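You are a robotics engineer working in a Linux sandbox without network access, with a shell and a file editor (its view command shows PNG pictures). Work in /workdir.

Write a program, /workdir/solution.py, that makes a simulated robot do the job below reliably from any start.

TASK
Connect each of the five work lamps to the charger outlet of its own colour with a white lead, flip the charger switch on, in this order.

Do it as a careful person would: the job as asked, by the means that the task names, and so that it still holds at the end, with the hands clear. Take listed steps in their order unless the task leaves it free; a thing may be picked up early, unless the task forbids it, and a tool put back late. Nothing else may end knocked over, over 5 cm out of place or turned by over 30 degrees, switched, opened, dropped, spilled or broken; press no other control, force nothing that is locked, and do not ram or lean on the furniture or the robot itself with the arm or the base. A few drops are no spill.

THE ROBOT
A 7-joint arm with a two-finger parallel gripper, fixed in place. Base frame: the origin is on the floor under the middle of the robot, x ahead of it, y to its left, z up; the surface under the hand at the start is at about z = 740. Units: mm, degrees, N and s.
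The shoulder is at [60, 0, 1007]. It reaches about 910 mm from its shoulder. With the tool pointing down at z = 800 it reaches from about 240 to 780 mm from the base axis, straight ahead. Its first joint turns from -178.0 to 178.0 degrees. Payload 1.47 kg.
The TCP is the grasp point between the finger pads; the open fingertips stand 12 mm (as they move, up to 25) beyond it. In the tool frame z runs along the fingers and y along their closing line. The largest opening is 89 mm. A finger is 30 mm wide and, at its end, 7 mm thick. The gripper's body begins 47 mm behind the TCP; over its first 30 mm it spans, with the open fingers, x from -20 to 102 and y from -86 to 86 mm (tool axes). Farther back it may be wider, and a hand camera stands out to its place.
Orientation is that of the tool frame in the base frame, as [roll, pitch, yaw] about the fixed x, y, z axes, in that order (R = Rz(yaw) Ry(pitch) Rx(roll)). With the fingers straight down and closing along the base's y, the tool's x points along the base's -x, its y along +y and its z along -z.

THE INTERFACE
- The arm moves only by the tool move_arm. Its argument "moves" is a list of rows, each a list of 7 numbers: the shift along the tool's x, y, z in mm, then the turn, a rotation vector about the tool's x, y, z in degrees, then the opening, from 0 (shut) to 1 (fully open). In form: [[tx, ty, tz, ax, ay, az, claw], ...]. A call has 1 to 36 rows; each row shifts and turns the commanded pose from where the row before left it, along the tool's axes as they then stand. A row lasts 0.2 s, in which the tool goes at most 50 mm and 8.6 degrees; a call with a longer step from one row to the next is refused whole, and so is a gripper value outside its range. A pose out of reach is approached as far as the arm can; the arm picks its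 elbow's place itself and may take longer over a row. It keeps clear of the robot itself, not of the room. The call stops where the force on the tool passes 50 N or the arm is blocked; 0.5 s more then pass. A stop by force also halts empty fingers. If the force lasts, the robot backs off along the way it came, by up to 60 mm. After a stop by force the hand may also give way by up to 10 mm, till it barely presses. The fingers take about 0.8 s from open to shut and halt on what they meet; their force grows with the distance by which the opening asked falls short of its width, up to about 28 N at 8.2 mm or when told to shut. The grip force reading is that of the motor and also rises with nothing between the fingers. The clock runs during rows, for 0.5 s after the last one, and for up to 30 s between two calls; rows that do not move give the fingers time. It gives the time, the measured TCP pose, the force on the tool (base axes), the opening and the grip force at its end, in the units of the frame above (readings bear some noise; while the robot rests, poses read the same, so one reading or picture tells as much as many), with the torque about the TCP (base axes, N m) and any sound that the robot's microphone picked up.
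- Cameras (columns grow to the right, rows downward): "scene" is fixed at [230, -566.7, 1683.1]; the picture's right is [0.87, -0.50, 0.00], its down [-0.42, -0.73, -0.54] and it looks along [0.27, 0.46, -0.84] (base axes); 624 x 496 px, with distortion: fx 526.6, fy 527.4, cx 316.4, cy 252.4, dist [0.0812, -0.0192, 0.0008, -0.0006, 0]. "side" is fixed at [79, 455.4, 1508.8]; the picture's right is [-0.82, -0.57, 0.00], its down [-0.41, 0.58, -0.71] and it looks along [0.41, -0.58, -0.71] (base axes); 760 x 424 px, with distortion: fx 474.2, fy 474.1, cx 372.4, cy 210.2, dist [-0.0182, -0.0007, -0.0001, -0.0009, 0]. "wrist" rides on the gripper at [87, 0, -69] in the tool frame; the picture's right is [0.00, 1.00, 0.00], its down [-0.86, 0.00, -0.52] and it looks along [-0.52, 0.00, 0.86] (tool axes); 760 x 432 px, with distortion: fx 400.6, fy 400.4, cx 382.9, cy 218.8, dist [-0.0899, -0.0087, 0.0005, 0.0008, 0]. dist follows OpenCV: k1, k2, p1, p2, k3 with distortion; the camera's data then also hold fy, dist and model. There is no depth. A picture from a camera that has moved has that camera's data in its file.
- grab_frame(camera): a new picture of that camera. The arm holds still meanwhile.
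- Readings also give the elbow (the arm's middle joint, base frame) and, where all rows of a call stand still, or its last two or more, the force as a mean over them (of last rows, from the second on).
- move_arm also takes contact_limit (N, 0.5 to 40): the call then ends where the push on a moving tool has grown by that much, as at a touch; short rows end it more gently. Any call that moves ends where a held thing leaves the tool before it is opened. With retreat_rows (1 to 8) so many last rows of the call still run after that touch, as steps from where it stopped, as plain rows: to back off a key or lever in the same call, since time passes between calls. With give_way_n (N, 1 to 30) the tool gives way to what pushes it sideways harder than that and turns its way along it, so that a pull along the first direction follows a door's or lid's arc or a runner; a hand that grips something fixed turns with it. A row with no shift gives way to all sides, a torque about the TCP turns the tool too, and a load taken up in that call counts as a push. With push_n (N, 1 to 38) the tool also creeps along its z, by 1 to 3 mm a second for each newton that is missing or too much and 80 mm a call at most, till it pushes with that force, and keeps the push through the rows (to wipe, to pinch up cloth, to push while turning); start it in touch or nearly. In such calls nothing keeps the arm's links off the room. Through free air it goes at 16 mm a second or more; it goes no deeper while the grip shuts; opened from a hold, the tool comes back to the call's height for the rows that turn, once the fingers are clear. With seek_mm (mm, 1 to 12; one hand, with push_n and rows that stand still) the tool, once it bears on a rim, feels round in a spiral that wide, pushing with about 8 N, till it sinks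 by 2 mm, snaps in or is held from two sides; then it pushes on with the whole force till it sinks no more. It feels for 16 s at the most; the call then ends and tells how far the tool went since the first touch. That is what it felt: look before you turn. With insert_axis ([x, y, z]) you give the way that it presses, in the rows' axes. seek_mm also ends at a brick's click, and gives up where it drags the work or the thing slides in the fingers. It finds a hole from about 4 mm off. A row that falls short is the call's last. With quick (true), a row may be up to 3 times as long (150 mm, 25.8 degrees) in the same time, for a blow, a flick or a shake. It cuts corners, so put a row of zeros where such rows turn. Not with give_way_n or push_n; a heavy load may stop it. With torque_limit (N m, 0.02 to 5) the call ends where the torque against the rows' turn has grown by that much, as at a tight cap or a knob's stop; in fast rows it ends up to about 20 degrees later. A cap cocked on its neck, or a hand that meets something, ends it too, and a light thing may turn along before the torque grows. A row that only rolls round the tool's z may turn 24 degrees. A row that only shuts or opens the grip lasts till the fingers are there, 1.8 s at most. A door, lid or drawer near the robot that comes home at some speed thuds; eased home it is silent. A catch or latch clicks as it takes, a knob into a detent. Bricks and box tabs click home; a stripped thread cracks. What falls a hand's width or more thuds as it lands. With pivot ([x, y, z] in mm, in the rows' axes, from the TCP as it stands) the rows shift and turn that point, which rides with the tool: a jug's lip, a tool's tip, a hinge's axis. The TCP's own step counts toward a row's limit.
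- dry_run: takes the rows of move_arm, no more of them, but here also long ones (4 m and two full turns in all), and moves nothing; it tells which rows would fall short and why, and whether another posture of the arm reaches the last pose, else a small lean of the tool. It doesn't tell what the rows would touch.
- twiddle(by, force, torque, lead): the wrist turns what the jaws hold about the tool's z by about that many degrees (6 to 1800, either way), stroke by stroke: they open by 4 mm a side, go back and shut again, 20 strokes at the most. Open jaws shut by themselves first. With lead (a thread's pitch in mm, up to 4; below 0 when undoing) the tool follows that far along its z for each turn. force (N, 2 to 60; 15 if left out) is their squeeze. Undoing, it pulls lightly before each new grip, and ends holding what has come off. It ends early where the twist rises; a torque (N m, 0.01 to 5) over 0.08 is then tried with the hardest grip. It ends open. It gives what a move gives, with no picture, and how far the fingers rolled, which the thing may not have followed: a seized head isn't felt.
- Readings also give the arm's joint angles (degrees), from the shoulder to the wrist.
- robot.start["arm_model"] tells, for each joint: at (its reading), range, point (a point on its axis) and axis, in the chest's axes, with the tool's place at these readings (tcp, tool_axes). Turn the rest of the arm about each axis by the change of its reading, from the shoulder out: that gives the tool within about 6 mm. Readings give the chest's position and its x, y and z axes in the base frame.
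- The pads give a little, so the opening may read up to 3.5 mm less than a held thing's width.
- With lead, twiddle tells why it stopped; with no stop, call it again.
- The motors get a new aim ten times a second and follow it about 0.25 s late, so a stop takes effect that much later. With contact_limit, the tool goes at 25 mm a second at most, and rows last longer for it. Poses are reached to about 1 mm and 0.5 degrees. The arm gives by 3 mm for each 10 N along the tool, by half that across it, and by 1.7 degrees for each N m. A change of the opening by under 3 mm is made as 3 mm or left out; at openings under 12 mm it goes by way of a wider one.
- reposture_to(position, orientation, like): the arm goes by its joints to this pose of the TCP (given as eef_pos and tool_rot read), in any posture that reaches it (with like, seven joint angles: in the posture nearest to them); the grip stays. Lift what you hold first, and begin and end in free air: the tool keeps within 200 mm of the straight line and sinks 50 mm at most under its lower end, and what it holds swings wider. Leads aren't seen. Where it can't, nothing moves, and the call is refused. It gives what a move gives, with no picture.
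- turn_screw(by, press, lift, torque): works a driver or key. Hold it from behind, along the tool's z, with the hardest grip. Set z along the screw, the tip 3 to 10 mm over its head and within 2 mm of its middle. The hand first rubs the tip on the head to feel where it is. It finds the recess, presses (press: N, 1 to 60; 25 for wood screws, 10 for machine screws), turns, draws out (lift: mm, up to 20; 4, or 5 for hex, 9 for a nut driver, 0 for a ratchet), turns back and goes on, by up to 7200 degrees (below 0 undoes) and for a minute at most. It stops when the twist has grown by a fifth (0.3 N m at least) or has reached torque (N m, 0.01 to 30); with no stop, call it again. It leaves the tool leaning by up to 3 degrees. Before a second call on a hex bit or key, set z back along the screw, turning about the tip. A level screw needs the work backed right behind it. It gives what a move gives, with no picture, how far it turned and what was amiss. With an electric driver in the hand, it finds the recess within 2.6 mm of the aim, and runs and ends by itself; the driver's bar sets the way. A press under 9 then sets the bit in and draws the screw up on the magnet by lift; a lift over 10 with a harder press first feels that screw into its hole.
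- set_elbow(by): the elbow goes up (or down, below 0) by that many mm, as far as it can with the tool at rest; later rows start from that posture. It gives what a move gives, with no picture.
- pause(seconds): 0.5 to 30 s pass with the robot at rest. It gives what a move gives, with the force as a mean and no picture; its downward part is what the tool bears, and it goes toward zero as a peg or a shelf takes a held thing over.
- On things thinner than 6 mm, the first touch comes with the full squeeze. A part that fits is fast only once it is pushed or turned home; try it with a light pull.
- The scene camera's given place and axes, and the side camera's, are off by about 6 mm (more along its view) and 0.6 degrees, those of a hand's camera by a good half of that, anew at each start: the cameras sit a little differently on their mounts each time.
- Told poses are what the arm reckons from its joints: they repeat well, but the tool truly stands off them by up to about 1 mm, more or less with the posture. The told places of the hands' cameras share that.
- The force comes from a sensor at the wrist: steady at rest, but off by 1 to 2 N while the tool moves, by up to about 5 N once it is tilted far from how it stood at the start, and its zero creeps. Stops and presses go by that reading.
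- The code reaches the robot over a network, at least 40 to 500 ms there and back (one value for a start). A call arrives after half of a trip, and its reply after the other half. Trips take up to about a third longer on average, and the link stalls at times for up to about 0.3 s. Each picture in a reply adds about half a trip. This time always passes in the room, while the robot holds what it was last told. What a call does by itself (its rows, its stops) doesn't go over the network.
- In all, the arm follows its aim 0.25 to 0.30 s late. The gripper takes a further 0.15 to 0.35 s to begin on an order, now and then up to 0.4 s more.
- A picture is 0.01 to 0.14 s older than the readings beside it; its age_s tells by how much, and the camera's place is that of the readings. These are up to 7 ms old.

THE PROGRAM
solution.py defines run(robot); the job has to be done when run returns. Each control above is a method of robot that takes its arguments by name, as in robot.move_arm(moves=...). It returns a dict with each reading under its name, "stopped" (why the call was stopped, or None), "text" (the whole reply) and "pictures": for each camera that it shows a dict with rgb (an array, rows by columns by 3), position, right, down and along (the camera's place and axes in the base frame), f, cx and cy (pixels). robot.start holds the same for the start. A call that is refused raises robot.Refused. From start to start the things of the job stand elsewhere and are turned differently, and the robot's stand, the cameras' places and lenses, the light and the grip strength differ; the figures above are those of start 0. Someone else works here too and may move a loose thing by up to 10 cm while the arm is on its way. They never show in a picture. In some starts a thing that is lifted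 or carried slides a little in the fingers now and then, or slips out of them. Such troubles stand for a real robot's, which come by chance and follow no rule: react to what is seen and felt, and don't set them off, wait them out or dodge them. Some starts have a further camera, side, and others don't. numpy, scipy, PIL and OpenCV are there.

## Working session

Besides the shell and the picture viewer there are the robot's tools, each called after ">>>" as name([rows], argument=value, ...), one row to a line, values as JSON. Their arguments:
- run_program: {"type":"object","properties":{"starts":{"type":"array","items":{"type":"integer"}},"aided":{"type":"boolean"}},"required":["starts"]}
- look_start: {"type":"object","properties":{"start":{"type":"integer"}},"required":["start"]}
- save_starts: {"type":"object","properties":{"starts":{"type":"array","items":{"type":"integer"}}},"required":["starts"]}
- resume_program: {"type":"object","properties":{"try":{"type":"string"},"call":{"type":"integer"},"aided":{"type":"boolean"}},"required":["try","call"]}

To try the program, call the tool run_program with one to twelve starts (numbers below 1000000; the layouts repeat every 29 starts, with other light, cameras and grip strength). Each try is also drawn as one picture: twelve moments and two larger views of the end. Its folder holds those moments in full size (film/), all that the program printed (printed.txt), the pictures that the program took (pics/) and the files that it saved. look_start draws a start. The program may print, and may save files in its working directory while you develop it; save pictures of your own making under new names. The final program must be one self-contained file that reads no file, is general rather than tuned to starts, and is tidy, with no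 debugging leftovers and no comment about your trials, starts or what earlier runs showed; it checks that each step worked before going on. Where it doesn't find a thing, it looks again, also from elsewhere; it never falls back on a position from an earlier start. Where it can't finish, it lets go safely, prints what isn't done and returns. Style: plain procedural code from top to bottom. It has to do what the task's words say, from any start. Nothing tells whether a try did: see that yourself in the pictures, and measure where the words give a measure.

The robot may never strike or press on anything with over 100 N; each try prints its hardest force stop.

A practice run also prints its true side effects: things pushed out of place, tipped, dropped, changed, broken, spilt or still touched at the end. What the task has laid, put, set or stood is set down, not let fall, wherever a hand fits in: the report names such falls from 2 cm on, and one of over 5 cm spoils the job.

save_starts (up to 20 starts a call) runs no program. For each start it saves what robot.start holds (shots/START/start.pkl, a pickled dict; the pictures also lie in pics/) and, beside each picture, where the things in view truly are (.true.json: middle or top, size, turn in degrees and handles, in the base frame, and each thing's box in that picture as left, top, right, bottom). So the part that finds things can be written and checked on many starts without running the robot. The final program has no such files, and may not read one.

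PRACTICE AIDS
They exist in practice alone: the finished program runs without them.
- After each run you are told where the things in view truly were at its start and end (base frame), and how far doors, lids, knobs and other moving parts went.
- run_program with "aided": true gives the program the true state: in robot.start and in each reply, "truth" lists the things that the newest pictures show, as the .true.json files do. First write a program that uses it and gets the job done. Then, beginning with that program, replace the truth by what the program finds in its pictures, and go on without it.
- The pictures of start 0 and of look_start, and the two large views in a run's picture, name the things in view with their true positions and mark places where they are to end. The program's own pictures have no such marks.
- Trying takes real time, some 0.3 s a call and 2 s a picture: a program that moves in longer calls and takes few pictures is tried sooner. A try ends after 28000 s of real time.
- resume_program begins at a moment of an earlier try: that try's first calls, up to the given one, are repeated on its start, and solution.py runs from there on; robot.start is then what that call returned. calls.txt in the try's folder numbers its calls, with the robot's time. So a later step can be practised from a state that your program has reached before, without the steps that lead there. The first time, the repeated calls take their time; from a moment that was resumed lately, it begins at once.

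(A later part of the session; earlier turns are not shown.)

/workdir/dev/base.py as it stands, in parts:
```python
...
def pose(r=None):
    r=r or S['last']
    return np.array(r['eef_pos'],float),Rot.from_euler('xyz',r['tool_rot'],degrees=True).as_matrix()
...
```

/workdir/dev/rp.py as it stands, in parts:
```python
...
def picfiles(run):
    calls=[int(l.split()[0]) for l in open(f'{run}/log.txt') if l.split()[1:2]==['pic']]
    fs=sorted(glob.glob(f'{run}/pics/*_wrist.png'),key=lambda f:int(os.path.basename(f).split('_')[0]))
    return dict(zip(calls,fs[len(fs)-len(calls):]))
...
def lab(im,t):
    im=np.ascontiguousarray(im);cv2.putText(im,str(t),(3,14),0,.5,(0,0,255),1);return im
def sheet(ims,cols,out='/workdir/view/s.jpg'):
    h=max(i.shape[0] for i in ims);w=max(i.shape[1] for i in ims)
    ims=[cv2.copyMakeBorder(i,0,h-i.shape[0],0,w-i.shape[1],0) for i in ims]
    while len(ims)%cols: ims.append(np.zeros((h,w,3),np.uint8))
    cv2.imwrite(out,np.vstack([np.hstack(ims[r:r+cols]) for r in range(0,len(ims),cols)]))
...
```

```bash
cd /workdir; sed -n '/^22 /,/^69 /p' runs/013_start3/log.txt | cut -c1-300
```

```text
22 move 4  t41 [607.1  70.2 831.   67.3   0.2   0. ] F [-0.2, -0.1, 0.0] T [0.02, -0.02, -0.01] w 30.3 j3 2 j7 -60 e 1251 
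23 pic
23    look_at_plug [<604.9 65.2 h-112.5 s0.96> 67.5] -> [<602.9 62.7 h-112.5 s0.96> .]
24 dry every row is in reach
25 move 3  t43 [605.   67.9 782.3  67.3   0.2   0. ] F [0.1, 0.0, 0.1] T [0.01, 0.02, 0.0] w 23.3 j3 2 j7 -60 e 1236 
26 move 2 {'contact_limit': 6} t44 [605.2  68.  766.6  67.3   0.2   0. ] F [0.0, -0.1, 0.0] T [0.02, 0.0, 0.0] w 23.3 j3 2 j7 -59 e 1230 
27 move 2  t46 [605.2  68.1 766.8  67.3   0.2   0. ] F [-0.2, -0.1, 0.1] T [0.04, 0.01, 0.0] w 11.8 j3 2 j7 -59 e 1230 mean force: [-0.08, -0.11, 0.13]
27    take_plug [<602.9 62.7 h-112.5 s0.96> . 67.5] -> [-6.   0.  20.8]
28 move 23  t51 [618.   23.5 796.3 180.   -0.2  -0.1] F [0.0, 0.1, -0.1] T [-0.01, 0.0, -0.01] w 11.8 j3 20 j7 -168 e 1233 
29 move 2 {'contact_limit': 8} t52 [629.3  23.7 796.2 180.   -0.1  -0.1] F [-0.3, 0.0, -0.2] T [0.01, -0.04, -0.01] w 11.8 j3 20 j7 -168 e 1226 
30 pic
30    find_hole [. <675.1 24.0 h0.1>] -> <673.0 23.9 h0.1 s0.82>
30    plug_shift  -> -2.5
31 move 3  t54 [641.8  23.5 796.  180.   -0.1  -0.1] F [0.0, -0.3, -0.4] T [0.06, -0.01, -0.01] w 11.8 j3 20 j7 -168 e 1219 
32 move 8 {'contact_limit': 22} t56 [657.5  23.7 796.8 180.1   0.9   0. ] F [-0.4, 0.0, -0.2] T [0.02, 0.02, -0.01] w 11.8 j3 19 j7 -168 e 1206 heard: snap | stopped in row 8: limit
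32    push_home [[blue outlet] [-6.   0.  20.8] 180.1 -0.0] -> True
33 move 2  t58 [657.5  23.7 796.8 180.1   0.9   0. ] F [0.0, -0.2, 0.1] T [0.03, 0.02, -0.01] w 21.8 j3 19 j7 -168 e 1206 mean force: [-0.08, -0.15, 0.02]
34 move 6  t60 [654.9  23.7 955.  180.1   0.8   0. ] F [-0.1, -0.1, -0.1] T [0.03, -0.02, -0.01] w 21.8 j3 23 j7 -171 e 1245 
34    plug_in [<604.9 65.2 h-112.5 s0.96> [blue outlet]] -> True
35 repo 0  t65 [ 485.9  265.1 1015.1   -0.1   31.3   -0.2] F [-0.1, 0.0, -0.1] T [-0.01, -0.02, -0.02] w 21.8 j3 7 j7 56 e 1305 
36 move 2  t67 [ 485.9  266.  1015.3   -0.1   31.3   -0.2] F [0.0, 0.0, 0.0] T [-0.01, 0.0, -0.01] w 88.8 j3 7 j7 56 e 1305 mean force: [-0.05, -0.04, -0.05]
37 pic
38 move 6  t69 [ 486.8   45.5 1015.7   -0.1   31.3   -0.1] F [0.1, 0.0, -0.1] T [0.0, 0.01, -0.02] w 88.8 j3 -18 j7 25 e 1284 
39 pic
40 move 6  t71 [ 487.1 -174.8 1016.1    0.1   31.2    0. ] F [-0.1, -0.1, 0.0] T [0.0, -0.01, -0.01] w 88.8 j3 -49 j7 -9 e 1272 
41 pic
42 move 6  t73 [ 488.4 -394.4 1015.9    0.    31.2   -0.1] F [0.1, 0.1, 0.1] T [-0.01, 0.02, -0.01] w 88.8 j3 -94 j7 -36 e 1251 
43 pic
43    find_leads [[. . . .]] -> [L([<645.7 47.4 h-102.0 s0.79>] ('blue', 'outlet') c2 t0) L([<616.7 -310.6 h124.5 s0.97> <580.7 -336.1 h124.5 s0.85>] None c3 t-178) L([<423.2 48.4 h-102.0 s0.96> <466.2 40.4 h-102.0 s0.94>] None c2 t-182) L([<478.7 -74.6 h64.5 s0.95> <518.7 -93.1 h64.5 s0.94>] None c
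43    choose_plug  -> [<645.7 47.4 h-102.0 s0.79> [blue lamp]]
44 repo 0  t81 [647.4  53.7 955.1  78.   -0.1   0.1] F [-0.1, -0.1, -0.2] T [0.02, -0.02, 0.0] w 88.8 j3 3 j7 -72 e 1253 
45 move 4  t83 [646.5  52.9 831.1  78.   -0.1   0.1] F [-0.2, -0.1, -0.1] T [0.02, -0.02, -0.01] w 29.6 j3 3 j7 -72 e 1230 
46 pic
46    look_at_plug [<645.7 47.4 h-102.0 s0.79> 78.0] -> [<643.7 44.4 h-103.5 s0.96> .]
47 dry every row is in reach
48 move 3  t85 [645.   54.1 825.3  77.8  -0.2   0.2] F [-8.4, -0.5, 2.1] T [0.02, 0.08, -0.01] w 34.8 j3 3 j7 -71 e 1229 stops so far: 1, the hardest at 50 N | stopped in row 2: the force on the tool passed its limit at 50 N (the readings are from after the stop); the commanded pose is now the measu
49 move 3 {'contact_limit': 6} t87 [648.2  51.2 794.3  77.1   0.   -0.6] F [-1.6, -0.4, 0.4] T [0.01, -0.03, -0.01] w 23.3 j3 3 j7 -71 e 1218 stops so far: 1, the hardest at 50 N | stopped in row 2: limit
49    take_plug [<643.7 44.4 h-103.5 s0.96> . 76.5] -> None
50 move 2  t88 [648.3  51.3 794.5  77.1  -0.   -0.5] F [-0.5, -0.2, 0.0] T [0.03, -0.01, 0.0] w 23.3 j3 3 j7 -71 e 1218 mean force: [-0.89, -0.22, 0.0] | stops so far: 1, the hardest at 50 N
51 move 6  t90 [649.6  53.5 956.   77.1   0.3  -0.1] F [-0.1, -0.2, 0.0] T [0.02, -0.01, -0.01] w 23.3 j3 4 j7 -71 e 1253 stops so far: 1, the hardest at 50 N
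51    plug_in [<645.7 47.4 h-102.0 s0.79> [blue lamp]] -> False
52 repo 0  t94 [ 486.5  266.5 1015.7    0.1   31.    -0. ] F [-0.1, -0.1, 0.0] T [0.01, -0.01, 0.0] w 23.3 j3 6 j7 56 e 1305 stops so far: 1, the hardest at 50 N
53 move 2  t95 [ 486.6  266.4 1015.6    0.1   31.    -0. ] F [-0.2, -0.2, 0.0] T [0.01, -0.03, 0.0] w 88.4 j3 6 j7 56 e 1305 mean force: [-0.15, -0.17, 0.0] | stops so far: 1, the hardest at 50 N
54 pic
55 move 6  t98 [ 486.6   45.3 1015.8    0.2   31.     0.1] F [-0.3, -0.3, 0.1] T [0.02, -0.03, 0.01] w 88.4 j3 -18 j7 25 e 1284 stops so far: 1, the hardest at 50 N
56 pic
57 move 6  t100 [ 486.9 -174.7 1016.1    0.1   31.    -0. ] F [0.3, -0.3, 0.2] T [0.03, 0.06, 0.02] w 88.4 j3 -50 j7 -9 e 1272 stops so far: 1, the hardest at 50 N
58 pic
59 move 6  t102 [ 487.8 -394.7 1016.2    0.1   31.    -0. ] F [-0.2, -0.2, 0.2] T [0.02, -0.01, 0.0] w 88.4 j3 -95 j7 -36 e 1253 stops so far: 1, the hardest at 50 N
60 pic
60    find_leads [[. . . .]] -> [L([<645.9 47.7 h-102.0 s0.78>] ('blue', 'outlet') c2 t0) L([<466.4 40.2 h-102.0 s0.95> <422.9 48.2 h-102.0 s0.95>] None c2 t178) L([<518.9 -92.8 h64.5 s0.95> <479.4 -73.8 h64.5 s0.94>] None c3 t-178) L([<616.4 -310.8 h124.5 s0.96> <580.4 -336.3 h124.5 s0.85>] None c3
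60    choose_plug  -> [<645.9 47.7 h-102.0 s0.78> [blue lamp]]
61 repo 0  t110 [647.4  53.6 954.6  77.7  -0.2  -0.1] F [0.2, -0.1, -0.1] T [0.01, 0.02, 0.0] w 88.4 j3 3 j7 -72 e 1254 stops so far: 1, the hardest at 50 N
62 move 4  t112 [646.7  53.3 831.6  78.   -0.2   0.1] F [-0.2, -0.2, 0.1] T [0.03, -0.02, 0.0] w 29.6 j3 3 j7 -72 e 1230 stops so far: 1, the hardest at 50 N
63 pic
63    look_at_plug [<645.9 47.7 h-102.0 s0.78> 78.0] -> [<643.9 45.2 h-103.5 s0.96> .]
64 dry every row is in reach
65 move 3  t114 [649.3  50.7 794.5  76.4   0.4  -1.6] F [-3.1, 0.0, 0.1] T [0.02, -0.14, 0.01] w 22.6 j3 2 j7 -70 e 1220 stops so far: 2, the hardest at 50 N | stopped in row 3: the force on the tool passed its limit at 50 N (the readings are from after the stop); the commanded pose is now the measu
66 move 2 {'contact_limit': 6} t115 [648.1  50.3 794.9  76.6   0.2  -1. ] F [-2.7, -0.6, 1.5] T [0.05, -0.03, -0.01] w 24.4 j3 2 j7 -70 e 1220 stops so far: 2, the hardest at 50 N | stopped in row 1: limit
66    take_plug [<643.9 45.2 h-103.5 s0.96> . 76.5] -> None
67 move 2  t116 [649.   50.6 794.7  76.5   0.2  -1. ] F [-0.2, -0.2, 0.0] T [0.04, -0.03, -0.01] w 21.1 j3 2 j7 -70 e 1219 mean force: [-1.16, -0.37, 0.62] | stops so far: 2, the hardest at 50 N
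68 move 6  t118 [648.6  53.5 955.5  76.6   0.2  -1. ] F [0.0, -0.1, 0.1] T [0.02, 0.0, -0.01] w 21.1 j3 4 j7 -70 e 1255 stops so far: 2, the hardest at 50 N
68    plug_in [<645.9 47.7 h-102.0 s0.78> [blue lamp]] -> False
69 repo 0  t121 [ 486.5  266.4 1015.2    0.    31.1   -0.1] F [-0.3, -0.3, 0.0] T [0.03, -0.04, 0.01] w 21.1 j3 6 j7 56 e 1305 stops so far: 2, the hardest at 50 N
```

```bash
cd /workdir; sed -n '/^14 /,/^80 /p' runs/013_start1/log.txt | grep -v '^[0-9]* pic' | cut -c1-200 | sed -n '6,200p' | grep -v 'repo\|^[0-9]* move 6  t.* 101[45]' | cut -c1-220
```

```text
22 move 4  t41 [ 611.9 -227.5  831.9 -127.6    0.1    0. ] F [0.1, -0.2, 0.1] T [0.03, 0.03, -0.01] w 30.4 j3 -2 j7 104 e 1226 
23    look_at_plug [<616.0 -222.6 h52.5 s0.96> -127.5] -> [<613.5 -224.6 h52.5 s0.95> .]
24 dry every row is in reach
25 move 3  t43 [ 609.5 -229.4  782.1 -127.6    0.1    0. ] F [0.1, 0.0, 0.0] T [0.0, 0.02, -0.01] w 23.2 j3 -2 j7 104 e 1209 
26 move 2 {'contact_limit': 6} t44 [ 609.8 -229.4  766.8 -127.6    0.1    0.1] F [0.2, -0.2, 0.1] T [0.02, 0.03, 0.0] w 23.2 j3 -2 j7 104 e 1203 
27 move 2  t46 [ 609.8 -229.4  766.8 -127.6    0.1    0.1] F [0.2, -0.2, 0.0] T [0.02, 0.03, 0.0] w 12.0 j3 -2 j7 104 e 1203 mean force: [0.15, -0.23, 0.1]
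27    take_plug [<613.5 -224.6 h52.5 s0.95> . -127.5] -> [-6.1  0.  20.8]
28 move 15  t49 [ 620.  -297.9  796.  -179.8   -0.1   -0.1] F [0.3, 0.0, -0.1] T [-0.01, 0.03, 0.0] w 12.0 j3 -12 j7 146 e 1184 
29 move 2 {'contact_limit': 8} t50 [ 630.3 -298.1  796.6 -179.8   -0.1   -0.1] F [0.3, -0.2, -0.3] T [0.01, 0.05, 0.0] w 12.0 j3 -12 j7 146 e 1176 
30    find_hole [. <676.8 -298.4 h-0.0>] -> <671.6 -300.7 h-0.0 s0.88>
30    plug_shift  -> -1.5
31 move 3  t52 [ 640.  -300.7  797.  -179.8   -0.1   -0.1] F [0.1, 0.2, -0.1] T [-0.03, 0.02, 0.0] w 12.0 j3 -12 j7 147 e 1168 
32 move 9 {'contact_limit': 22} t54 [ 655.  -300.3  796.9 -179.9    0.6   -0.1] F [-2.0, 1.3, 0.6] T [0.05, 0.07, 0.01] w 12.0 j3 -12 j7 148 e 1151 heard: snap | stopped in row 8: limit
32    push_home [[purple lamp] [-6.1  0.  20.8] -180.0 0.0] -> True
33 move 2  t55 [ 655.8 -301.   796.7 -179.9   -0.1    0.1] F [0.3, -0.1, 0.2] T [0.02, 0.05, -0.01] w 22.1 j3 -12 j7 148 e 1153 mean force: [-0.5, 0.4, 0.32]
34 move 6  t57 [ 651.5 -300.4  955.6 -179.9   -0.1    0.1] F [0.2, -0.1, 0.4] T [0.02, 0.03, -0.01] w 22.1 j3 -14 j7 149 e 1187 
34    plug_in [<616.0 -222.6 h52.5 s0.96> [purple lamp]] -> True
36 move 2  t64 [ 487.8 -444.1 1015.4   -0.    31.     0.1] F [0.2, -0.4, -0.2] T [0.05, 0.02, 0.03] w 88.8 j3 10 j7 -68 e 1279 mean force: [0.18, -0.27, -0.23]
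43    find_leads [[. . . .]] -> [L([<612.4 -287.3 h118.5 s0.87> <576.4 -307.8 h117.0 s0.93>] None c2 t-176) L([<469.4 63.2 h-90.0 s0.94> <425.4 62.7 h-90.0 s0.94>] None c3 t182) L([<580.4 -196.8 h52.5
43    choose_plug  -> [<580.4 -196.8 h52.5 s0.95> [purple outlet]]
45 move 4  t79 [ 576.5 -201.3  831.  -127.6   -0.1    0.1] F [0.3, -0.1, 0.2] T [0.02, 0.04, 0.0] w 30.1 j3 -1 j7 106 e 1250 
46    look_at_plug [<580.4 -196.8 h52.5 s0.95> -127.5] -> [<579.4 -196.3 h52.5 s0.97> .]
47 dry every row is in reach
48 move 3  t81 [ 575.8 -200.8  781.8 -127.6   -0.1    0.1] F [0.3, -0.1, 0.0] T [0.02, 0.05, 0.0] w 23.2 j3 -1 j7 106 e 1234 
49 move 2 {'contact_limit': 6} t82 [ 576.  -201.2  766.5 -127.6   -0.1    0.2] F [0.3, 0.0, 0.2] T [-0.01, 0.04, 0.0] w 23.2 j3 -1 j7 105 e 1228 
50 move 2  t84 [ 576.1 -201.2  766.7 -127.6   -0.1    0.2] F [0.5, 0.0, 0.3] T [0.0, 0.05, 0.0] w 12.0 j3 -1 j7 105 e 1228 mean force: [0.43, -0.01, 0.23]
50    take_plug [<579.4 -196.3 h52.5 s0.97> . -127.5] -> [-5.8  0.  20.7]
51 move 15  t87 [ 619.1 -114.4  796.9 -179.8   -0.1   -0.1] F [0.3, -0.2, -0.1] T [0.03, 0.05, 0.0] w 12.0 j3 -8 j7 164 e 1230 
52 move 2 {'contact_limit': 8} t88 [ 629.8 -114.6  796.2 -179.8   -0.1   -0.1] F [0.2, 0.1, 0.0] T [-0.02, 0.03, 0.0] w 12.0 j3 -8 j7 164 e 1223 
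53    find_hole [. <675.9 -114.6 h-0.0>] -> <672.1 -115.5 h-0.0 s0.88>
53    plug_shift  -> -2.5
54 move 3  t90 [ 641.1 -115.6  796.5 -179.8   -0.    -0.1] F [0.2, -0.3, -0.1] T [0.04, 0.04, 0.0] w 12.0 j3 -8 j7 165 e 1216 
55 move 8 {'contact_limit': 22} t92 [ 657.4 -115.5  796.4 -180.     1.    -0.3] F [-0.5, 0.0, 0.2] T [-0.01, 0.09, 0.0] w 12.0 j3 -8 j7 165 e 1203 heard: snap | stopped in row 8: limit
55    push_home [[purple outlet] [-5.8  0.  20.7] -180.0 0.0] -> True
56 move 2  t94 [ 657.5 -115.5  796.4 -180.     1.    -0.3] F [0.2, 0.2, 0.3] T [-0.03, 0.03, 0.0] w 22.1 j3 -8 j7 165 e 1203 mean force: [0.08, 0.04, 0.23]
57 move 6  t96 [ 654.4 -116.2  955.4 -180.     0.7   -0.3] F [0.6, -0.2, 0.0] T [0.02, 0.08, -0.01] w 22.1 j3 -10 j7 166 e 1240 
57    plug_in [<580.4 -196.8 h52.5 s0.95> [purple outlet]] -> True
59 move 2  t103 [ 488.  -445.  1015.    -0.2   31.1    0. ] F [0.5, -0.1, 0.1] T [0.02, 0.07, 0.01] w 88.8 j3 10 j7 -68 e 1279 mean force: [0.28, -0.27, -0.06]
66    find_leads [[. . . .]] -> [L([<612.6 -287.4 h118.5 s0.88> <576.6 -308.4 h117.0 s0.84>] None c3 t-176) L([<509.1 33.1 h58.5 s0.96> <546.6 10.1 h58.5 s0.96>] None c3 t180) L([<425.6 62.1 h-90.0 s0
66    choose_plug  -> [<612.6 -287.4 h118.5 s0.88> [orange lamp]]
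68 move 4  t120 [ 615.6 -292.7  831.   -61.5   -0.    -0.1] F [0.6, 0.1, 0.4] T [-0.01, 0.09, 0.0] w 30.1 j3 -1 j7 33 e 1203 
69    look_at_plug [<612.6 -287.4 h118.5 s0.88> -61.5] -> [<610.1 -287.4 h120.0 s0.88> .]
70 dry every row is in reach
71 move 3  t121 [ 613.2 -292.5  785.2  -60.2    0.1    0. ] F [0.5, 0.7, 0.4] T [0.0, 0.07, 0.0] w 23.2 j3 -1 j7 32 e 1189 
72 move 2 {'contact_limit': 6} t123 [ 614.5 -292.7  772.4  -60.2    0.3    0. ] F [0.1, 0.9, 4.2] T [-0.06, 0.06, 0.03] w 23.2 j3 -1 j7 32 e 1183 
73 move 2  t125 [ 613.9 -292.3  771.6  -60.1   -0.     0. ] F [2.1, 1.6, 3.6] T [-0.01, 0.12, -0.06] w 12.0 j3 -1 j7 32 e 1183 mean force: [1.95, 1.08, 3.19]
73    take_plug [<610.1 -287.4 h120.0 s0.88> . -60.0] -> [-6.1  0.  25.6]
74 move 24  t126 [ 613.  -292.   819.1  -59.8   -0.2   -0.1] F [0.6, 0.2, -1.9] T [0.04, 0.09, -0.02] w 11.5 j3 -1 j7 31 e 1201 stopped in row 4: the held thing left the tool; the commanded pose is no
75 move 17 {'contact_limit': 8} t128 [ 617.4 -304.1  814.   -85.4   -1.     0. ] F [-0.8, 1.4, -0.3] T [0.04, 0.12, 0.0] w 12.5 j3 -6 j7 53 e 1189 stopped in row 5: limit
76    find_hole [. <676.7 -378.6 h-0.0>] -> <673.8 -380.3 h-0.0 s0.80>
76    plug_shift  -> -9.0
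77 move 13  t132 [ 643.2 -380.5  802.3 -179.9   -0.3    0. ] F [0.4, -0.1, 0.3] T [0.01, 0.1, 0.01] w 12.0 j3 -23 j7 138 e 1112 heard: pop
78 move 8 {'contact_limit': 22} t133 [ 653.1 -380.4  801.8 -179.7    0.2   -0.3] F [3.6, 0.4, -1.2] T [0.03, -0.01, 0.01] w 12.0 j3 -23 j7 139 e 1095 heard: snap | stopped in row 7: limit
78    push_home [[orange lamp] [-6.1  0.  25.6] -180.0 0.0] -> True
79 move 2  t135 [ 651.8 -380.5  802.1 -179.7   -0.     0.1] F [0.4, 0.0, 0.2] T [0.02, 0.09, 0.0] w 22.4 j3 -23 j7 139 e 1100 mean force: [0.71, 0.32, 0.39]
80 move 6  t136 [ 646.4 -379.4  944.4 -179.7   -0.     0.1] F [0.2, -0.2, 0.0] T [0.02, 0.04, -0.02] w 22.4 j3 -20 j7 143 e 1091 out of reach, approached as far as the arm can: row 5 (row 5: the arm i
```

```bash
cd /workdir/dev; cat > t.py <<'E'
from rp import *
r='/workdir/runs/013_start1'
pf=picfiles(r)
ims=[lab(cv2.imread(pf[n]),n) for n in (84,86)]+[cv2.imread(f'{r}/map_090.png')]
sheet(ims,2)
E
python t.py
```

```text
(no output)
```

View /workdir/view/s.jpg

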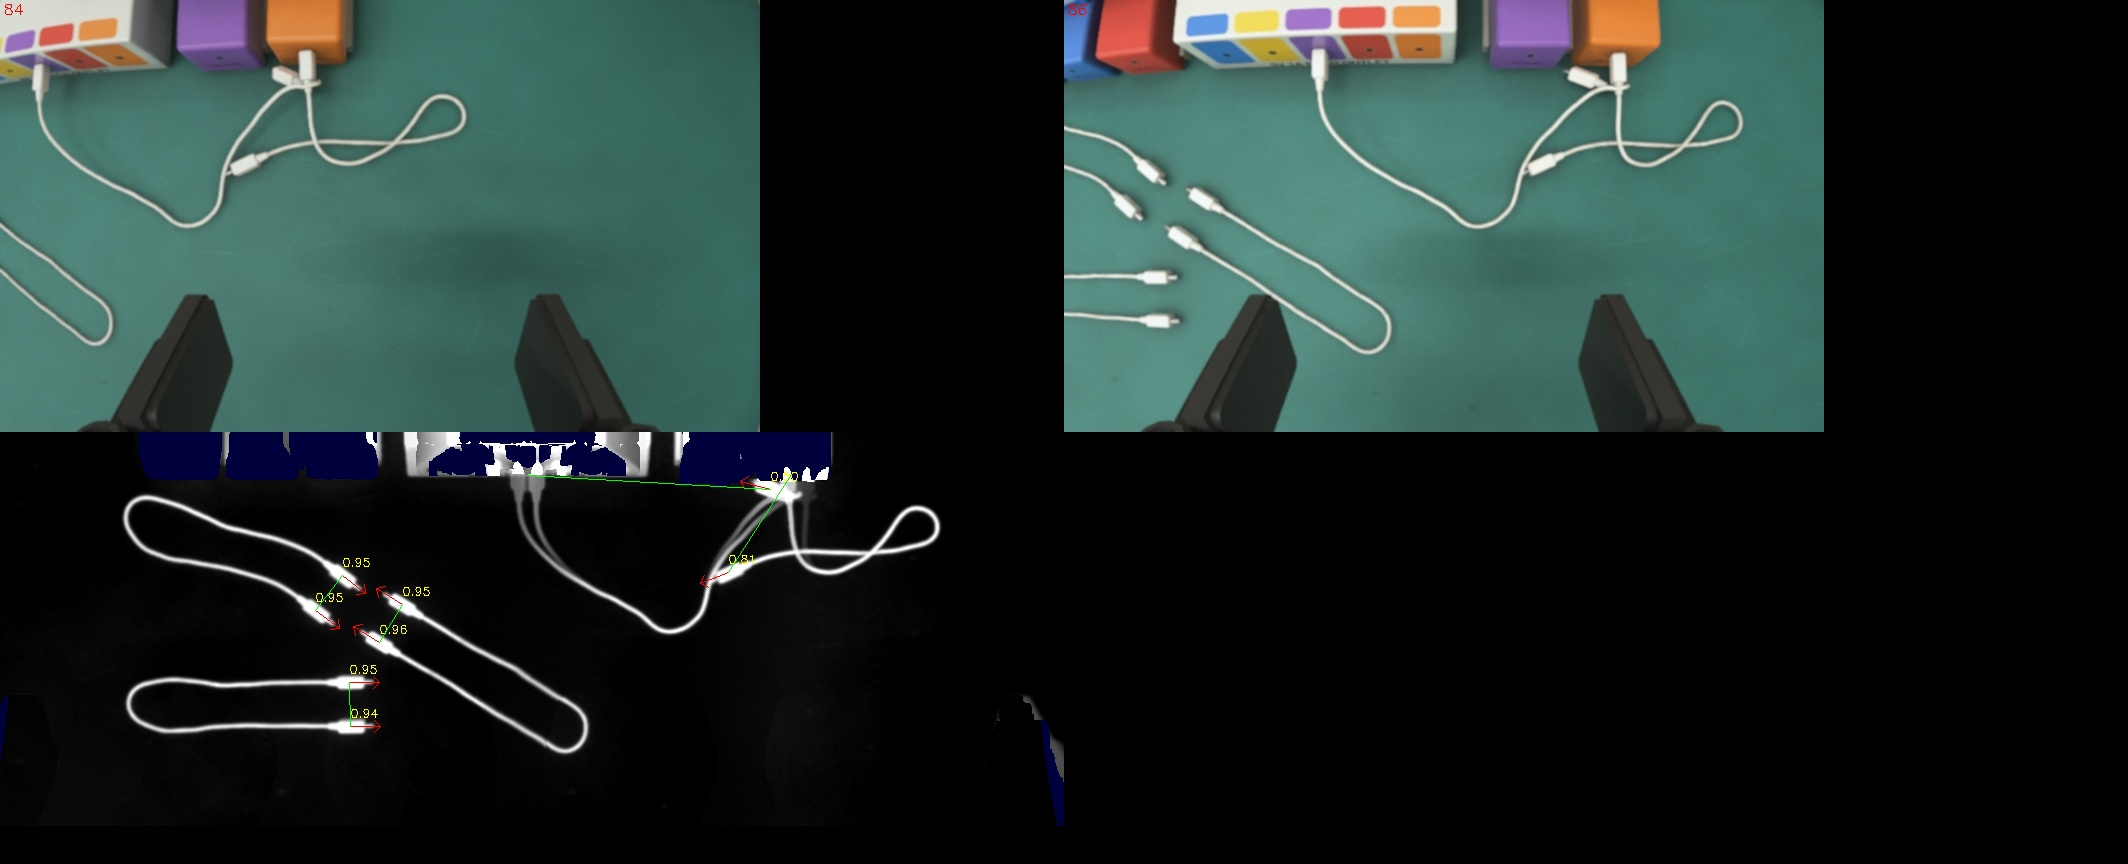

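```bash
cd /workdir/dev; cat > t.py <<'E'
from rp import *
r='/workdir/runs/013_start1'
pf=picfiles(r)
ims=[lab(cv2.imread(pf[n]),n) for n in (60,69,76)]+[cv2.imread(f'{r}/map_066.png')[:, 300:]]
sheet(ims,2)
E
python t.py; grep '^7[45] ' ../runs/013_start1/log.txt; ls ../runs/013_start1/ | head -5; ls ../runs/013_start1/film
```

```text
74 move 24  t126 [ 613.  -292.   819.1  -59.8   -0.2   -0.1] F [0.6, 0.2, -1.9] T [0.04, 0.09, -0.02] w 11.5 j3 -1 j7 31 e 1201 stopped in row 4: the held thing left the tool; the commanded pose is now the measured one
75 move 17 {'contact_limit': 8} t128 [ 617.4 -304.1  814.   -85.4   -1.     0. ] F [-0.8, 1.4, -0.3] T [0.04, 0.12, 0.0] w 12.5 j3 -6 j7 53 e 1189 stopped in row 5: limit
bot_002.pkl
bot_004.pkl
bot_006.pkl
bot_008.pkl
bot_010.pkl
00_0s.png
01_44s.png
02_84s.png
03_125s.png
04_182s.png
05_259s.png
06_366s.png
07_509s.png
08_701s.png
09_829s.png
10_969s.png
11_1081s.png
```

View /workdir/view/s.jpg

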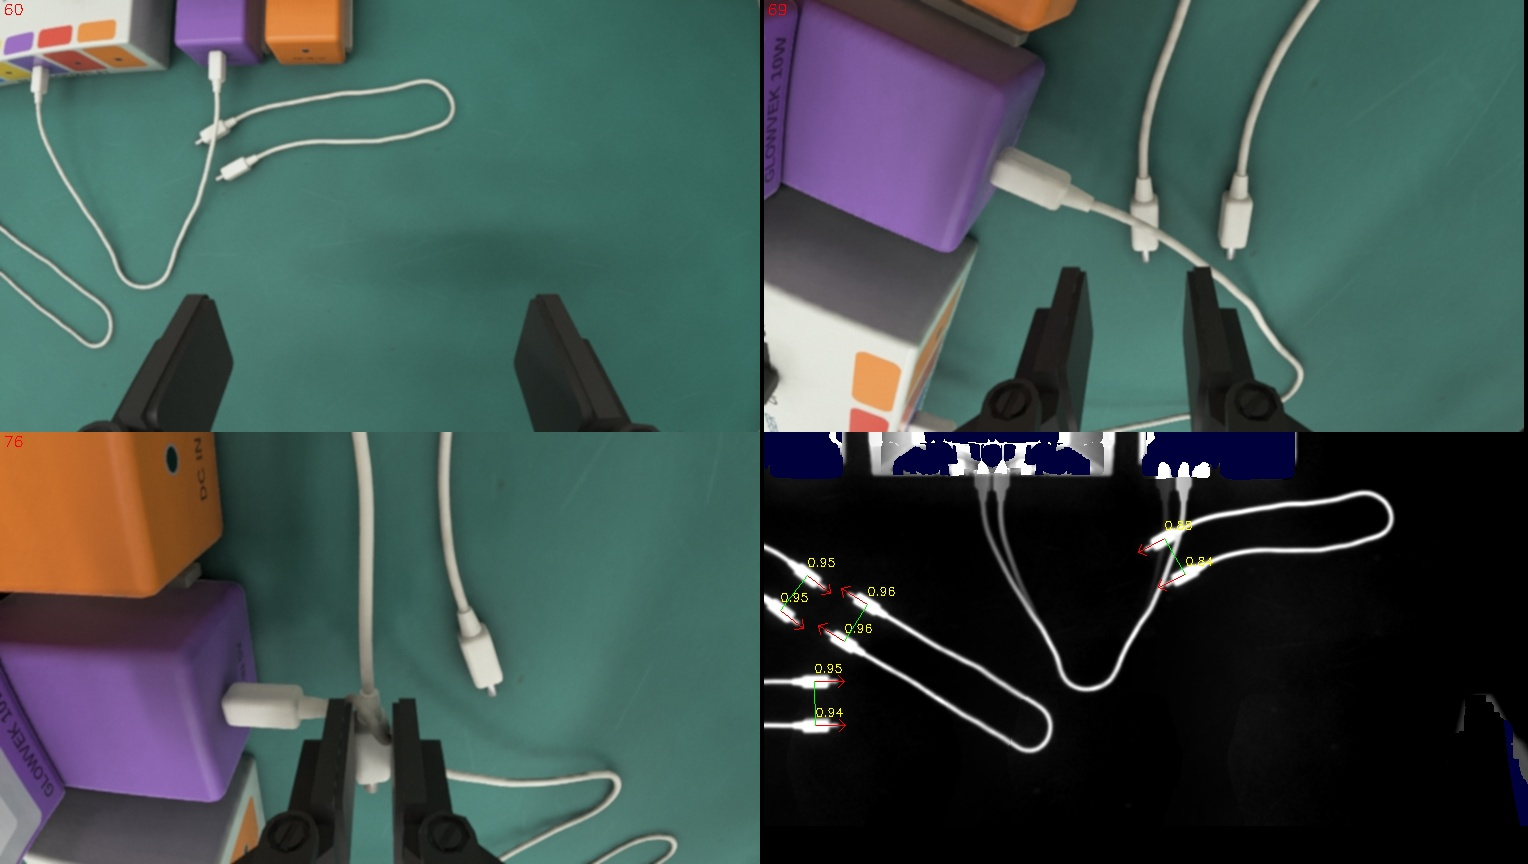

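```bash
cd /workdir; cat > dev/lg.sh <<'E'
#!/bin/bash
# lg.sh run from to : compact log
awk -v a=$2 -v b=$3 '$1>=a && $1<=b' /workdir/runs/$1/log.txt | grep -v '^[0-9]* pic\|^[0-9]* repo\| 101[456]\.[0-9] .* w 88\|every row is in reach\|choose_plug' | sed 's/mean force: \[[^]]*\]//; s/ T \[[^]]*\]//; s/stops so far: [^|]*//; s/  */ /g; s/; the commanded pose.*//; s/(the readings are.*//' | cut -c1-${4:-210}
E
chmod +x dev/lg.sh; dev/lg.sh 013_start4 58 126; echo; dev/lg.sh 013_start11 77 97; echo;  dev/lg.sh 013_start11 295 343
```

```text
66 find_leads [[. . . .]] -> [L([<470.0 20.9 h70.5 s0.94> <511.0 5.4 h70.5 s0.93>] None c2 t180) L([<621.5 -120.6 h120.0 s0.84> <583.0 -137.1 h130.5 s0.81>] None c5 t-170) L([<474.5 170.4 h-103.5 s0.94> <434.5 
68 move 4 t130 [ 624.3 -126. 831.8 -60. -0. -0.1] F [-0.1, 0.0, -0.1] w 30.1 j3 -1 j7 47 e 1237 
69 look_at_plug [<621.5 -120.6 h120.0 s0.84> -60.0] -> [<620.0 -121.1 h121.5 s0.93> .]
71 move 3 t132 [ 626. -125.5 789.4 -58.6 0.2 0.8] F [-0.9, 0.8, 10.1] w 23.2 j3 0 j7 45 e 1223 
72 move 2 {'contact_limit': 6} t134 [ 624.2 -126.7 771.4 -58.7 0.1 0.6] F [-1.5, -0.1, 0.9] w 22.7 j3 -1 j7 45 e 1217 stopped in row 2: limit
72 take_plug [<620.0 -121.1 h121.5 s0.93> . -58.5] -> None
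73 move 2 t135 [ 624.3 -126.6 771.7 -58.7 0.1 0.4] F [-0.8, 0.1, 0.4] w 23.2 j3 -1 j7 45 e 1217 
74 move 7 t137 [ 626.3 -129. 955.7 -58.7 0.1 0.3] F [-0.2, 0.1, -0.3] w 23.2 j3 -2 j7 45 e 1260 
74 plug_in [<621.5 -120.6 h120.0 s0.84> [purple lamp]] -> False
83 find_leads [[. . . .]] -> [L([<511.1 5.5 h70.5 s0.94> <469.6 20.0 h70.5 s0.94>] None c2 t-180) L([<620.1 -119.0 h121.5 s0.86> <583.1 -137.5 h130.5 s0.83>] None c4 t-168) L([<474.6 170.0 h-103.5 s0.94> <434.6
85 move 4 t160 [ 587. -142.3 831.2 -49.6 -0. 0.2] F [-0.2, 0.0, 0.0] w 30.4 j3 0 j7 34 e 1254 
86 look_at_plug [<583.1 -137.5 h130.5 s0.83> -49.5] -> [<581.1 -137.5 h132.0 s0.81> .]
88 move 3 t163 [ 585. -142. 782.2 -48.1 -0.1 0.1] F [-0.3, 0.2, -0.1] w 23.2 j3 0 j7 33 e 1239 
89 move 2 {'contact_limit': 6} t164 [ 585. -141.8 766.1 -48.1 -0.1 0.1] F [-0.2, -0.2, 0.2] w 23.2 j3 0 j7 33 e 1233 
90 move 2 t166 [ 585. -141.8 766.2 -48.1 -0.1 0.1] F [-0.1, -0.1, 0.2] w 12.0 j3 0 j7 33 e 1233 
90 take_plug [<581.1 -137.5 h132.0 s0.81> . -48.0] -> [-5.7 0. 20.2]
91 move 25 t172 [ 618.3 -13.7 795.7 -179.8 -0.2 0. ] F [-0.4, -0.1, -0.1] w 12.0 j3 -19 j7 169 e 1233 
92 move 2 {'contact_limit': 8} t173 [ 629. -13. 795.6 -179.8 -0.1 -0.1] F [-0.4, -0.2, -0.1] w 12.0 j3 -19 j7 169 e 1227 
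93 find_hole [. <675.0 -13.6 h0.0>] -> <672.3 -14.7 h0.0 s0.89>
93 plug_shift -> -2.5
94 move 3 t176 [ 641.7 -14.3 796.2 -179.8 -0.1 -0.1] F [-0.3, 0.2, -0.2] w 12.0 j3 -19 j7 169 e 1219 
95 move 8 {'contact_limit': 22} t178 [ 657.1 -14.8 796. -180.1 0.7 -0.2] F [-1.1, 0.0, 0.3] w 12.0 j3 -19 j7 169 e 1207 heard: snap | stopped in row 8: limit
95 push_home [[purple outlet] [-5.7 0. 20.2] -180.0 0.0] -> True
96 move 2 t180 [ 657.1 -14.8 796. -180.1 0.7 -0.2] F [-0.2, 0.1, 0.2] w 22.1 j3 -19 j7 169 e 1207 
97 move 6 t182 [ 654.8 -14.8 955.2 -180. 0.6 -0.2] F [-0.3, -0.1, 0.0] w 22.1 j3 -22 j7 172 e 1246 
97 plug_in [<583.1 -137.5 h130.5 s0.83> [purple outlet]] -> True
106 find_leads [[. . . .]] -> [L([<626.2 -117.6 h61.5 s0.81>] ('purple', 'outlet') c3 t0) L([<469.7 20.4 h70.5 s0.95> <511.2 5.9 h70.5 s0.83>] None c2 t182) L([<592.7 177.9 h-67.5 s0.96> <551.2 162.4 h-66.0 s0.
108 move 4 t206 [ 623.3 -122.4 831.5 -118.4 0.2 0. ] F [-0.2, -0.1, 0.2] w 30.1 j3 -5 j7 104 e 1238 
109 look_at_plug [<626.2 -117.6 h61.5 s0.81> -118.5] -> [<625.7 -119.6 h61.5 s0.89> .]
111 move 3 t208 [ 622.8 -124.9 782.8 -118.4 0.2 0. ] F [-0.4, -0.1, 0.6] w 22.7 j3 -5 j7 104 e 1221 
112 move 2 {'contact_limit': 6} t209 [ 624.2 -124.1 768.7 -118.4 -0. 0.1] F [0.3, 1.1, 4.4] w 23.2 j3 -5 j7 103 e 1215 
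113 move 2 t215 [ 622.9 -123.9 768.3 -118.4 -0.2 0. ] F [-1.8, 1.8, 4.5] w 12.8 j3 -5 j7 103 e 1215 
113 take_plug [<625.7 -119.6 h61.5 s0.89> . -118.5] -> [-5. 0. 22.3]
114 move 16 t220 [ 624.9 -143.9 795.1 -174.7 0.6 -4.6] F [-3.3, 11.3, 1.4] w 12.5 j3 -13 j7 150 e 1215 | stopped in row 16: the arm was blocked (hand on something outside)
115 move 3 {'contact_limit': 8} t221 [ 626. -141.5 794.5 -174.9 0.7 -4.8] F [-3.0, 5.7, 0.9] w 12.5 j3 -13 j7 150 e 1214 | stopped in row 1: limit
116 find_hole [. <676.2 -198.4 h0.0>] -> <672.8 -198.5 h0.0 s0.92>
116 plug_shift -> 0.0
117 move 7 t224 [ 633.9 -142.8 790.8 -174.9 1.9 -4.6] F [-9.4, 12.6, 3.2] w 12.0 j3 -14 j7 150 e 1204 | stopped in row 7: the force on the tool passed its limit at 55 N 
118 move 18 {'contact_limit': 22} t226 [ 633.9 -140.2 790. -175. 2.6 -5. ] F [-6.6, 6.3, 1.8] w 12.5 j3 -14 j7 151 e 1202 | stopped in row 3: the held thing left the tool
119 move 5 {'push_n': 20} t230 [ 642.5 -133.3 788.5 -169.5 8.4 -9.3] F [-7.1, 0.7, 1.2] w 11.5 j3 -12 j7 147 e 1172 | the tool went since the first touch: [8.4, 6.7, -1.3] | | stopped in row 5: it sank and bear
120 move 5 {'push_n': 32} t231 [ 641.6 -134. 788.2 -169.4 8.7 -9.3] F [-4.5, 0.8, 0.7] w 12.0 j3 -12 j7 147 e 1172 | the tool went since the first touch: [-0.9, -0.4, -0.3] | | stopped in row 3: the held thing 
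121 move 8 t233 [ 636.4 -144.8 788.5 -170. 7.7 -8.3] F [-5.2, 7.5, 0.5] w 12.0 j3 -13 j7 146 e 1179 | stopped in row 5: the held thing left the tool
121 push_home [[purple lamp] [-5. 0. 22.3] -180.0 0.0] -> False
122 move 11 t236 [ 600. -139. 811.9 -174.7 -0.2 -3.3] F [7.6, 7.7, -5.3] w 13.1 j3 -16 j7 149 e 1238 | stopped in row 8: the force on the tool passed its limit at 58 N 
123 move 3 {'contact_limit': 4} t238 [ 600.6 -137.9 808.4 -175. -0.8 -3.3] F [2.7, 3.0, -1.6] w 12.5 j3 -16 j7 149 e 1238 | stopped in row 1: limit
123 lay_aside [[-5. 0. 22.3] [ 566.2 -198.5] -180.0] -> None
124 move 2 t240 [ 601.7 -137.1 808.7 -175. -0.8 -3.4] F [-0.3, 0.1, 0.2] w 22.4 j3 -16 j7 149 e 1238 | 
125 move 6 t242 [ 595. -143.2 954.6 -175. -0.5 -3.3] F [-0.3, 0.0, 0.1] w 22.4 j3 -20 j7 153 e 1270 
125 plug_in [<626.2 -117.6 h61.5 s0.81> [purple lamp]] -> False

80 move 6 t156 [ 486.9 -176.2 1016. -0.1 31.1 0.2] F [-0.6, 0.3, 0.5] w 88.8 j3 23 j7 -53 e 1296 
85 find_leads [[. . . .]] -> [L([<411.1 -253.1 h93.0 s0.96> <455.1 -251.1 h93.0 s0.96>] None c2 t180) L([<600.1 -249.6 h12.0 s0.95>] ('purple', 'lamp') c3 t0) L([<579.1 250.9 h-18.0 s0.94> <627.1 216.9 h-94.5 s
87 move 4 t171 [ 594.1 -251.1 831.7 -167.8 0.1 -0.2] F [-0.4, 0.0, 0.3] w 30.0 j3 -16 j7 136 e 1227 
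88 look_at_plug [<600.1 -249.6 h12.0 s0.95> -168.0] -> [<599.1 -248.6 h13.5 s0.94> .]
90 move 3 t173 [ 593.3 -250.2 785.5 -166.5 0.1 -0.2] F [-0.3, 0.1, 0.7] w 23.2 j3 -15 j7 133 e 1211 
91 move 2 {'contact_limit': 6} t175 [ 593.2 -250.4 769.9 -166.5 0.1 -0.2] F [0.4, 0.2, 1.4] w 23.2 j3 -15 j7 133 e 1205 
92 move 2 t181 [ 593.4 -250.4 770.2 -166.5 0.1 -0.2] F [-0.2, 0.1, 0.7] w 12.8 j3 -15 j7 133 e 1205 
92 take_plug [<599.1 -248.6 h13.5 s0.94> . -166.5] -> [-6. 0. 24.2]
93 move 16 t184 [ 600.3 -197.6 819.8 -177.8 -1.3 3. ] F [3.2, -7.3, -2.8] w 15.2 j3 -20 j7 151 e 1236 | stopped in row 10: the force on the tool passed its limit at 63 N 
94 move 5 {'contact_limit': 8} t186 [ 600.7 -202.6 818.7 -178.4 -1.2 3.3] F [3.0, -7.4, 0.3] w 2.4 j3 -21 j7 152 e 1234 | stopped in row 1: limit
94 push_home [[purple outlet] [-6. 0. 24.2] -180.0 0.0] -> False
95 move 2 t188 [ 601.2 -204.3 818.6 -178.8 -1.2 3.7] F [-0.7, -0.7, -0.4] w 21.6 j3 -21 j7 152 e 1234 | 
96 move 6 t190 [ 596.9 -196.6 956.2 -177. -1. 2.5] F [-0.3, -0.2, 0.6] w 21.6 j3 -23 j7 153 e 1266 
96 plug_in [<600.1 -249.6 h12.0 s0.95> [purple outlet]] -> False

303 find_leads [[. . . .]] -> [L([<409.6 -253.4 h94.5 s0.81> <426.1 -260.9 h109.5 s0.70>] None c2 t194) L([<519.1 137.1 h-43.5 s0.91>] ('blue', 'lamp') c3 t0)]
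305 move 4 t573 [514.8 141.2 831.7 136.5 0.1 0.2] F [-0.5, 0.2, 0.1] w 30.4 j3 -7 j7 -121 e 1282 
306 look_at_plug [<519.1 137.1 h-43.5 s0.91> 136.5] -> [<519.1 137.1 h-42.0 s0.89> .]
308 move 3 t574 [514.2 141. 785.5 137.7 0.1 0.1] F [-0.2, -0.1, 0.6] w 23.2 j3 -6 j7 -123 e 1269 
309 move 2 {'contact_limit': 6} t576 [515.1 141.6 771.8 137.8 -0. -0.1] F [-0.8, 0.6, 4.2] w 23.2 j3 -5 j7 -123 e 1264 
310 move 2 t578 [514.8 141.7 770.6 137.8 -0. -0.3] F [1.1, 1.9, 1.8] w 12.0 j3 -5 j7 -123 e 1264 | 
310 take_plug [<519.1 137.1 h-42.0 s0.89> . 138.0] -> [-6.2 0. 24.6]
311 move 14 t580 [591.4 65.6 824.4 176.7 -0.9 -2.4] F [0.4, -4.6, 0.6] w 0.0 j3 -1 j7 -173 e 1259 | stopped in row 11: the force on the tool passed its limit at 53 N 
312 move 2 t582 [590.7 73.9 824.5 177.6 -0.9 -2.7] F [-0.5, -0.1, 0.6] w 22.0 j3 0 j7 -173 e 1259 | 
313 move 6 t584 [586.3 70.9 955.3 177.6 -0.9 -3.2] F [0.1, 0.4, -0.2] w 22.0 j3 0 j7 -173 e 1284 
313 plug_in [<519.1 137.1 h-43.5 s0.91> [blue outlet]] -> False
322 find_leads [[. . . .]] -> [L([<408.9 -254.1 h96.0 s0.81> <425.4 -260.1 h109.5 s0.70>] None c2 t196) L([<612.9 66.9 h-45.0 s0.94>] ('blue', 'lamp') c3 t0)]
324 move 4 t606 [608.4 71.2 831.3 135. -0. -0.1] F [-0.5, 0.1, 0.3] w 30.4 j3 6 j7 -125 e 1250 
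325 look_at_plug [<612.9 66.9 h-45.0 s0.94> 135.0] -> [<613.4 65.9 h-42.0 s0.92> .]
327 move 3 t608 [608.2 70.4 782.1 137.8 -0. -0.1] F [-0.6, 0.0, 0.2] w 23.2 j3 6 j7 -127 e 1234 
328 move 2 {'contact_limit': 6} t610 [608.8 69.7 766.7 137.8 -0. -0.1] F [-0.6, 0.0, 0.3] w 23.2 j3 6 j7 -127 e 1228 
329 move 2 t612 [608.8 69.7 766.9 137.8 -0. -0.1] F [-0.7, 0.1, 0.5] w 12.0 j3 6 j7 -127 e 1228 | 
329 take_plug [<613.4 65.9 h-42.0 s0.92> . 138.0] -> [-5.9 0. 20.9]
330 move 14 t615 [617.7 22. 796.8 179.9 -0.2 0.1] F [-0.5, -0.3, 0.4] w 12.0 j3 13 j7 -171 e 1236 
331 move 2 {'contact_limit': 8} t617 [629.1 21.6 797.1 179.9 -0.2 0.1] F [-0.5, 0.3, 0.1] w 12.0 j3 13 j7 -171 e 1229 
332 find_hole [. <674.8 21.7 h0.0>] -> <672.5 23.4 h0.0 s0.87>
332 plug_shift -> -2.2
333 move 3 t618 [641.5 23.8 797.1 180. -0.2 0.1] F [-1.0, 0.3, 0.1] w 12.0 j3 13 j7 -171 e 1222 
334 move 8 {'contact_limit': 22} t620 [650.9 23.3 799.9 179.9 0.4 0. ] F [-3.1, -0.9, 5.5] w 12.0 j3 13 j7 -171 e 1215 | stopped in row 6: limit
335 move 5 {'push_n': 20} t638 [654.1 23.3 801.5 180.8 5.9 0.6] F [-10.2, -4.1, -3.1] w 12.0 j3 14 j7 -172 e 1199 | the tool went since the first touch: [2.8, -0.2, 2.1] | 
336 move 5 {'push_n': 32} t654 [653.3 22.8 801.1 180.3 4.6 -1.2] F [-1.8, -6.2, -14.0] w 12.0 j3 16 j7 -172 e 1203 | the tool went since the first touch: [-0.6, -0.6, -0.4] | 
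337 move 2 t656 [655. 22.3 802.4 180.5 8.8 -2.2] F [-4.9, -6.1, -12.4] w 12.0 j3 16 j7 -174 e 1189 
338 move 5 t657 [626. 29.1 811.1 181.1 2.7 -1.5] F [-0.4, -0.1, -0.2] w 12.0 j3 17 j7 -172 e 1229 
338 push_home [[blue outlet] [-5.9 0. 20.9] 180.0 -0.0] -> False
339 move 15 t661 [436.8 16.8 808. 181.1 2.7 -1.8] F [-0.5, 0.0, 0.1] w 12.0 j3 83 j7 -170 e 1295 
340 move 2 {'contact_limit': 4} t663 [435.8 17. 789.2 181.1 2.8 -1.8] F [-0.2, -0.1, 0.3] w 12.0 j3 72 j7 -164 e 1287 
340 lay_aside [[-5.9 0. 20.9] [564.8 21.6] 180.0] -> None
341 move 2 t664 [435.7 17. 789.2 181.1 2.8 -1.8] F [-0.3, -0.1, 0.3] w 22.0 j3 72 j7 -164 e 1287 | 
342 move 7 t666 [441.8 12. 977.7 181.1 2.7 -1.8] F [-0.4, 0.2, 0.2] w 22.0 j3 123 j7 -158 e 1274 
342 plug_in [<612.9 66.9 h-45.0 s0.94> [blue outlet]] -> False
```

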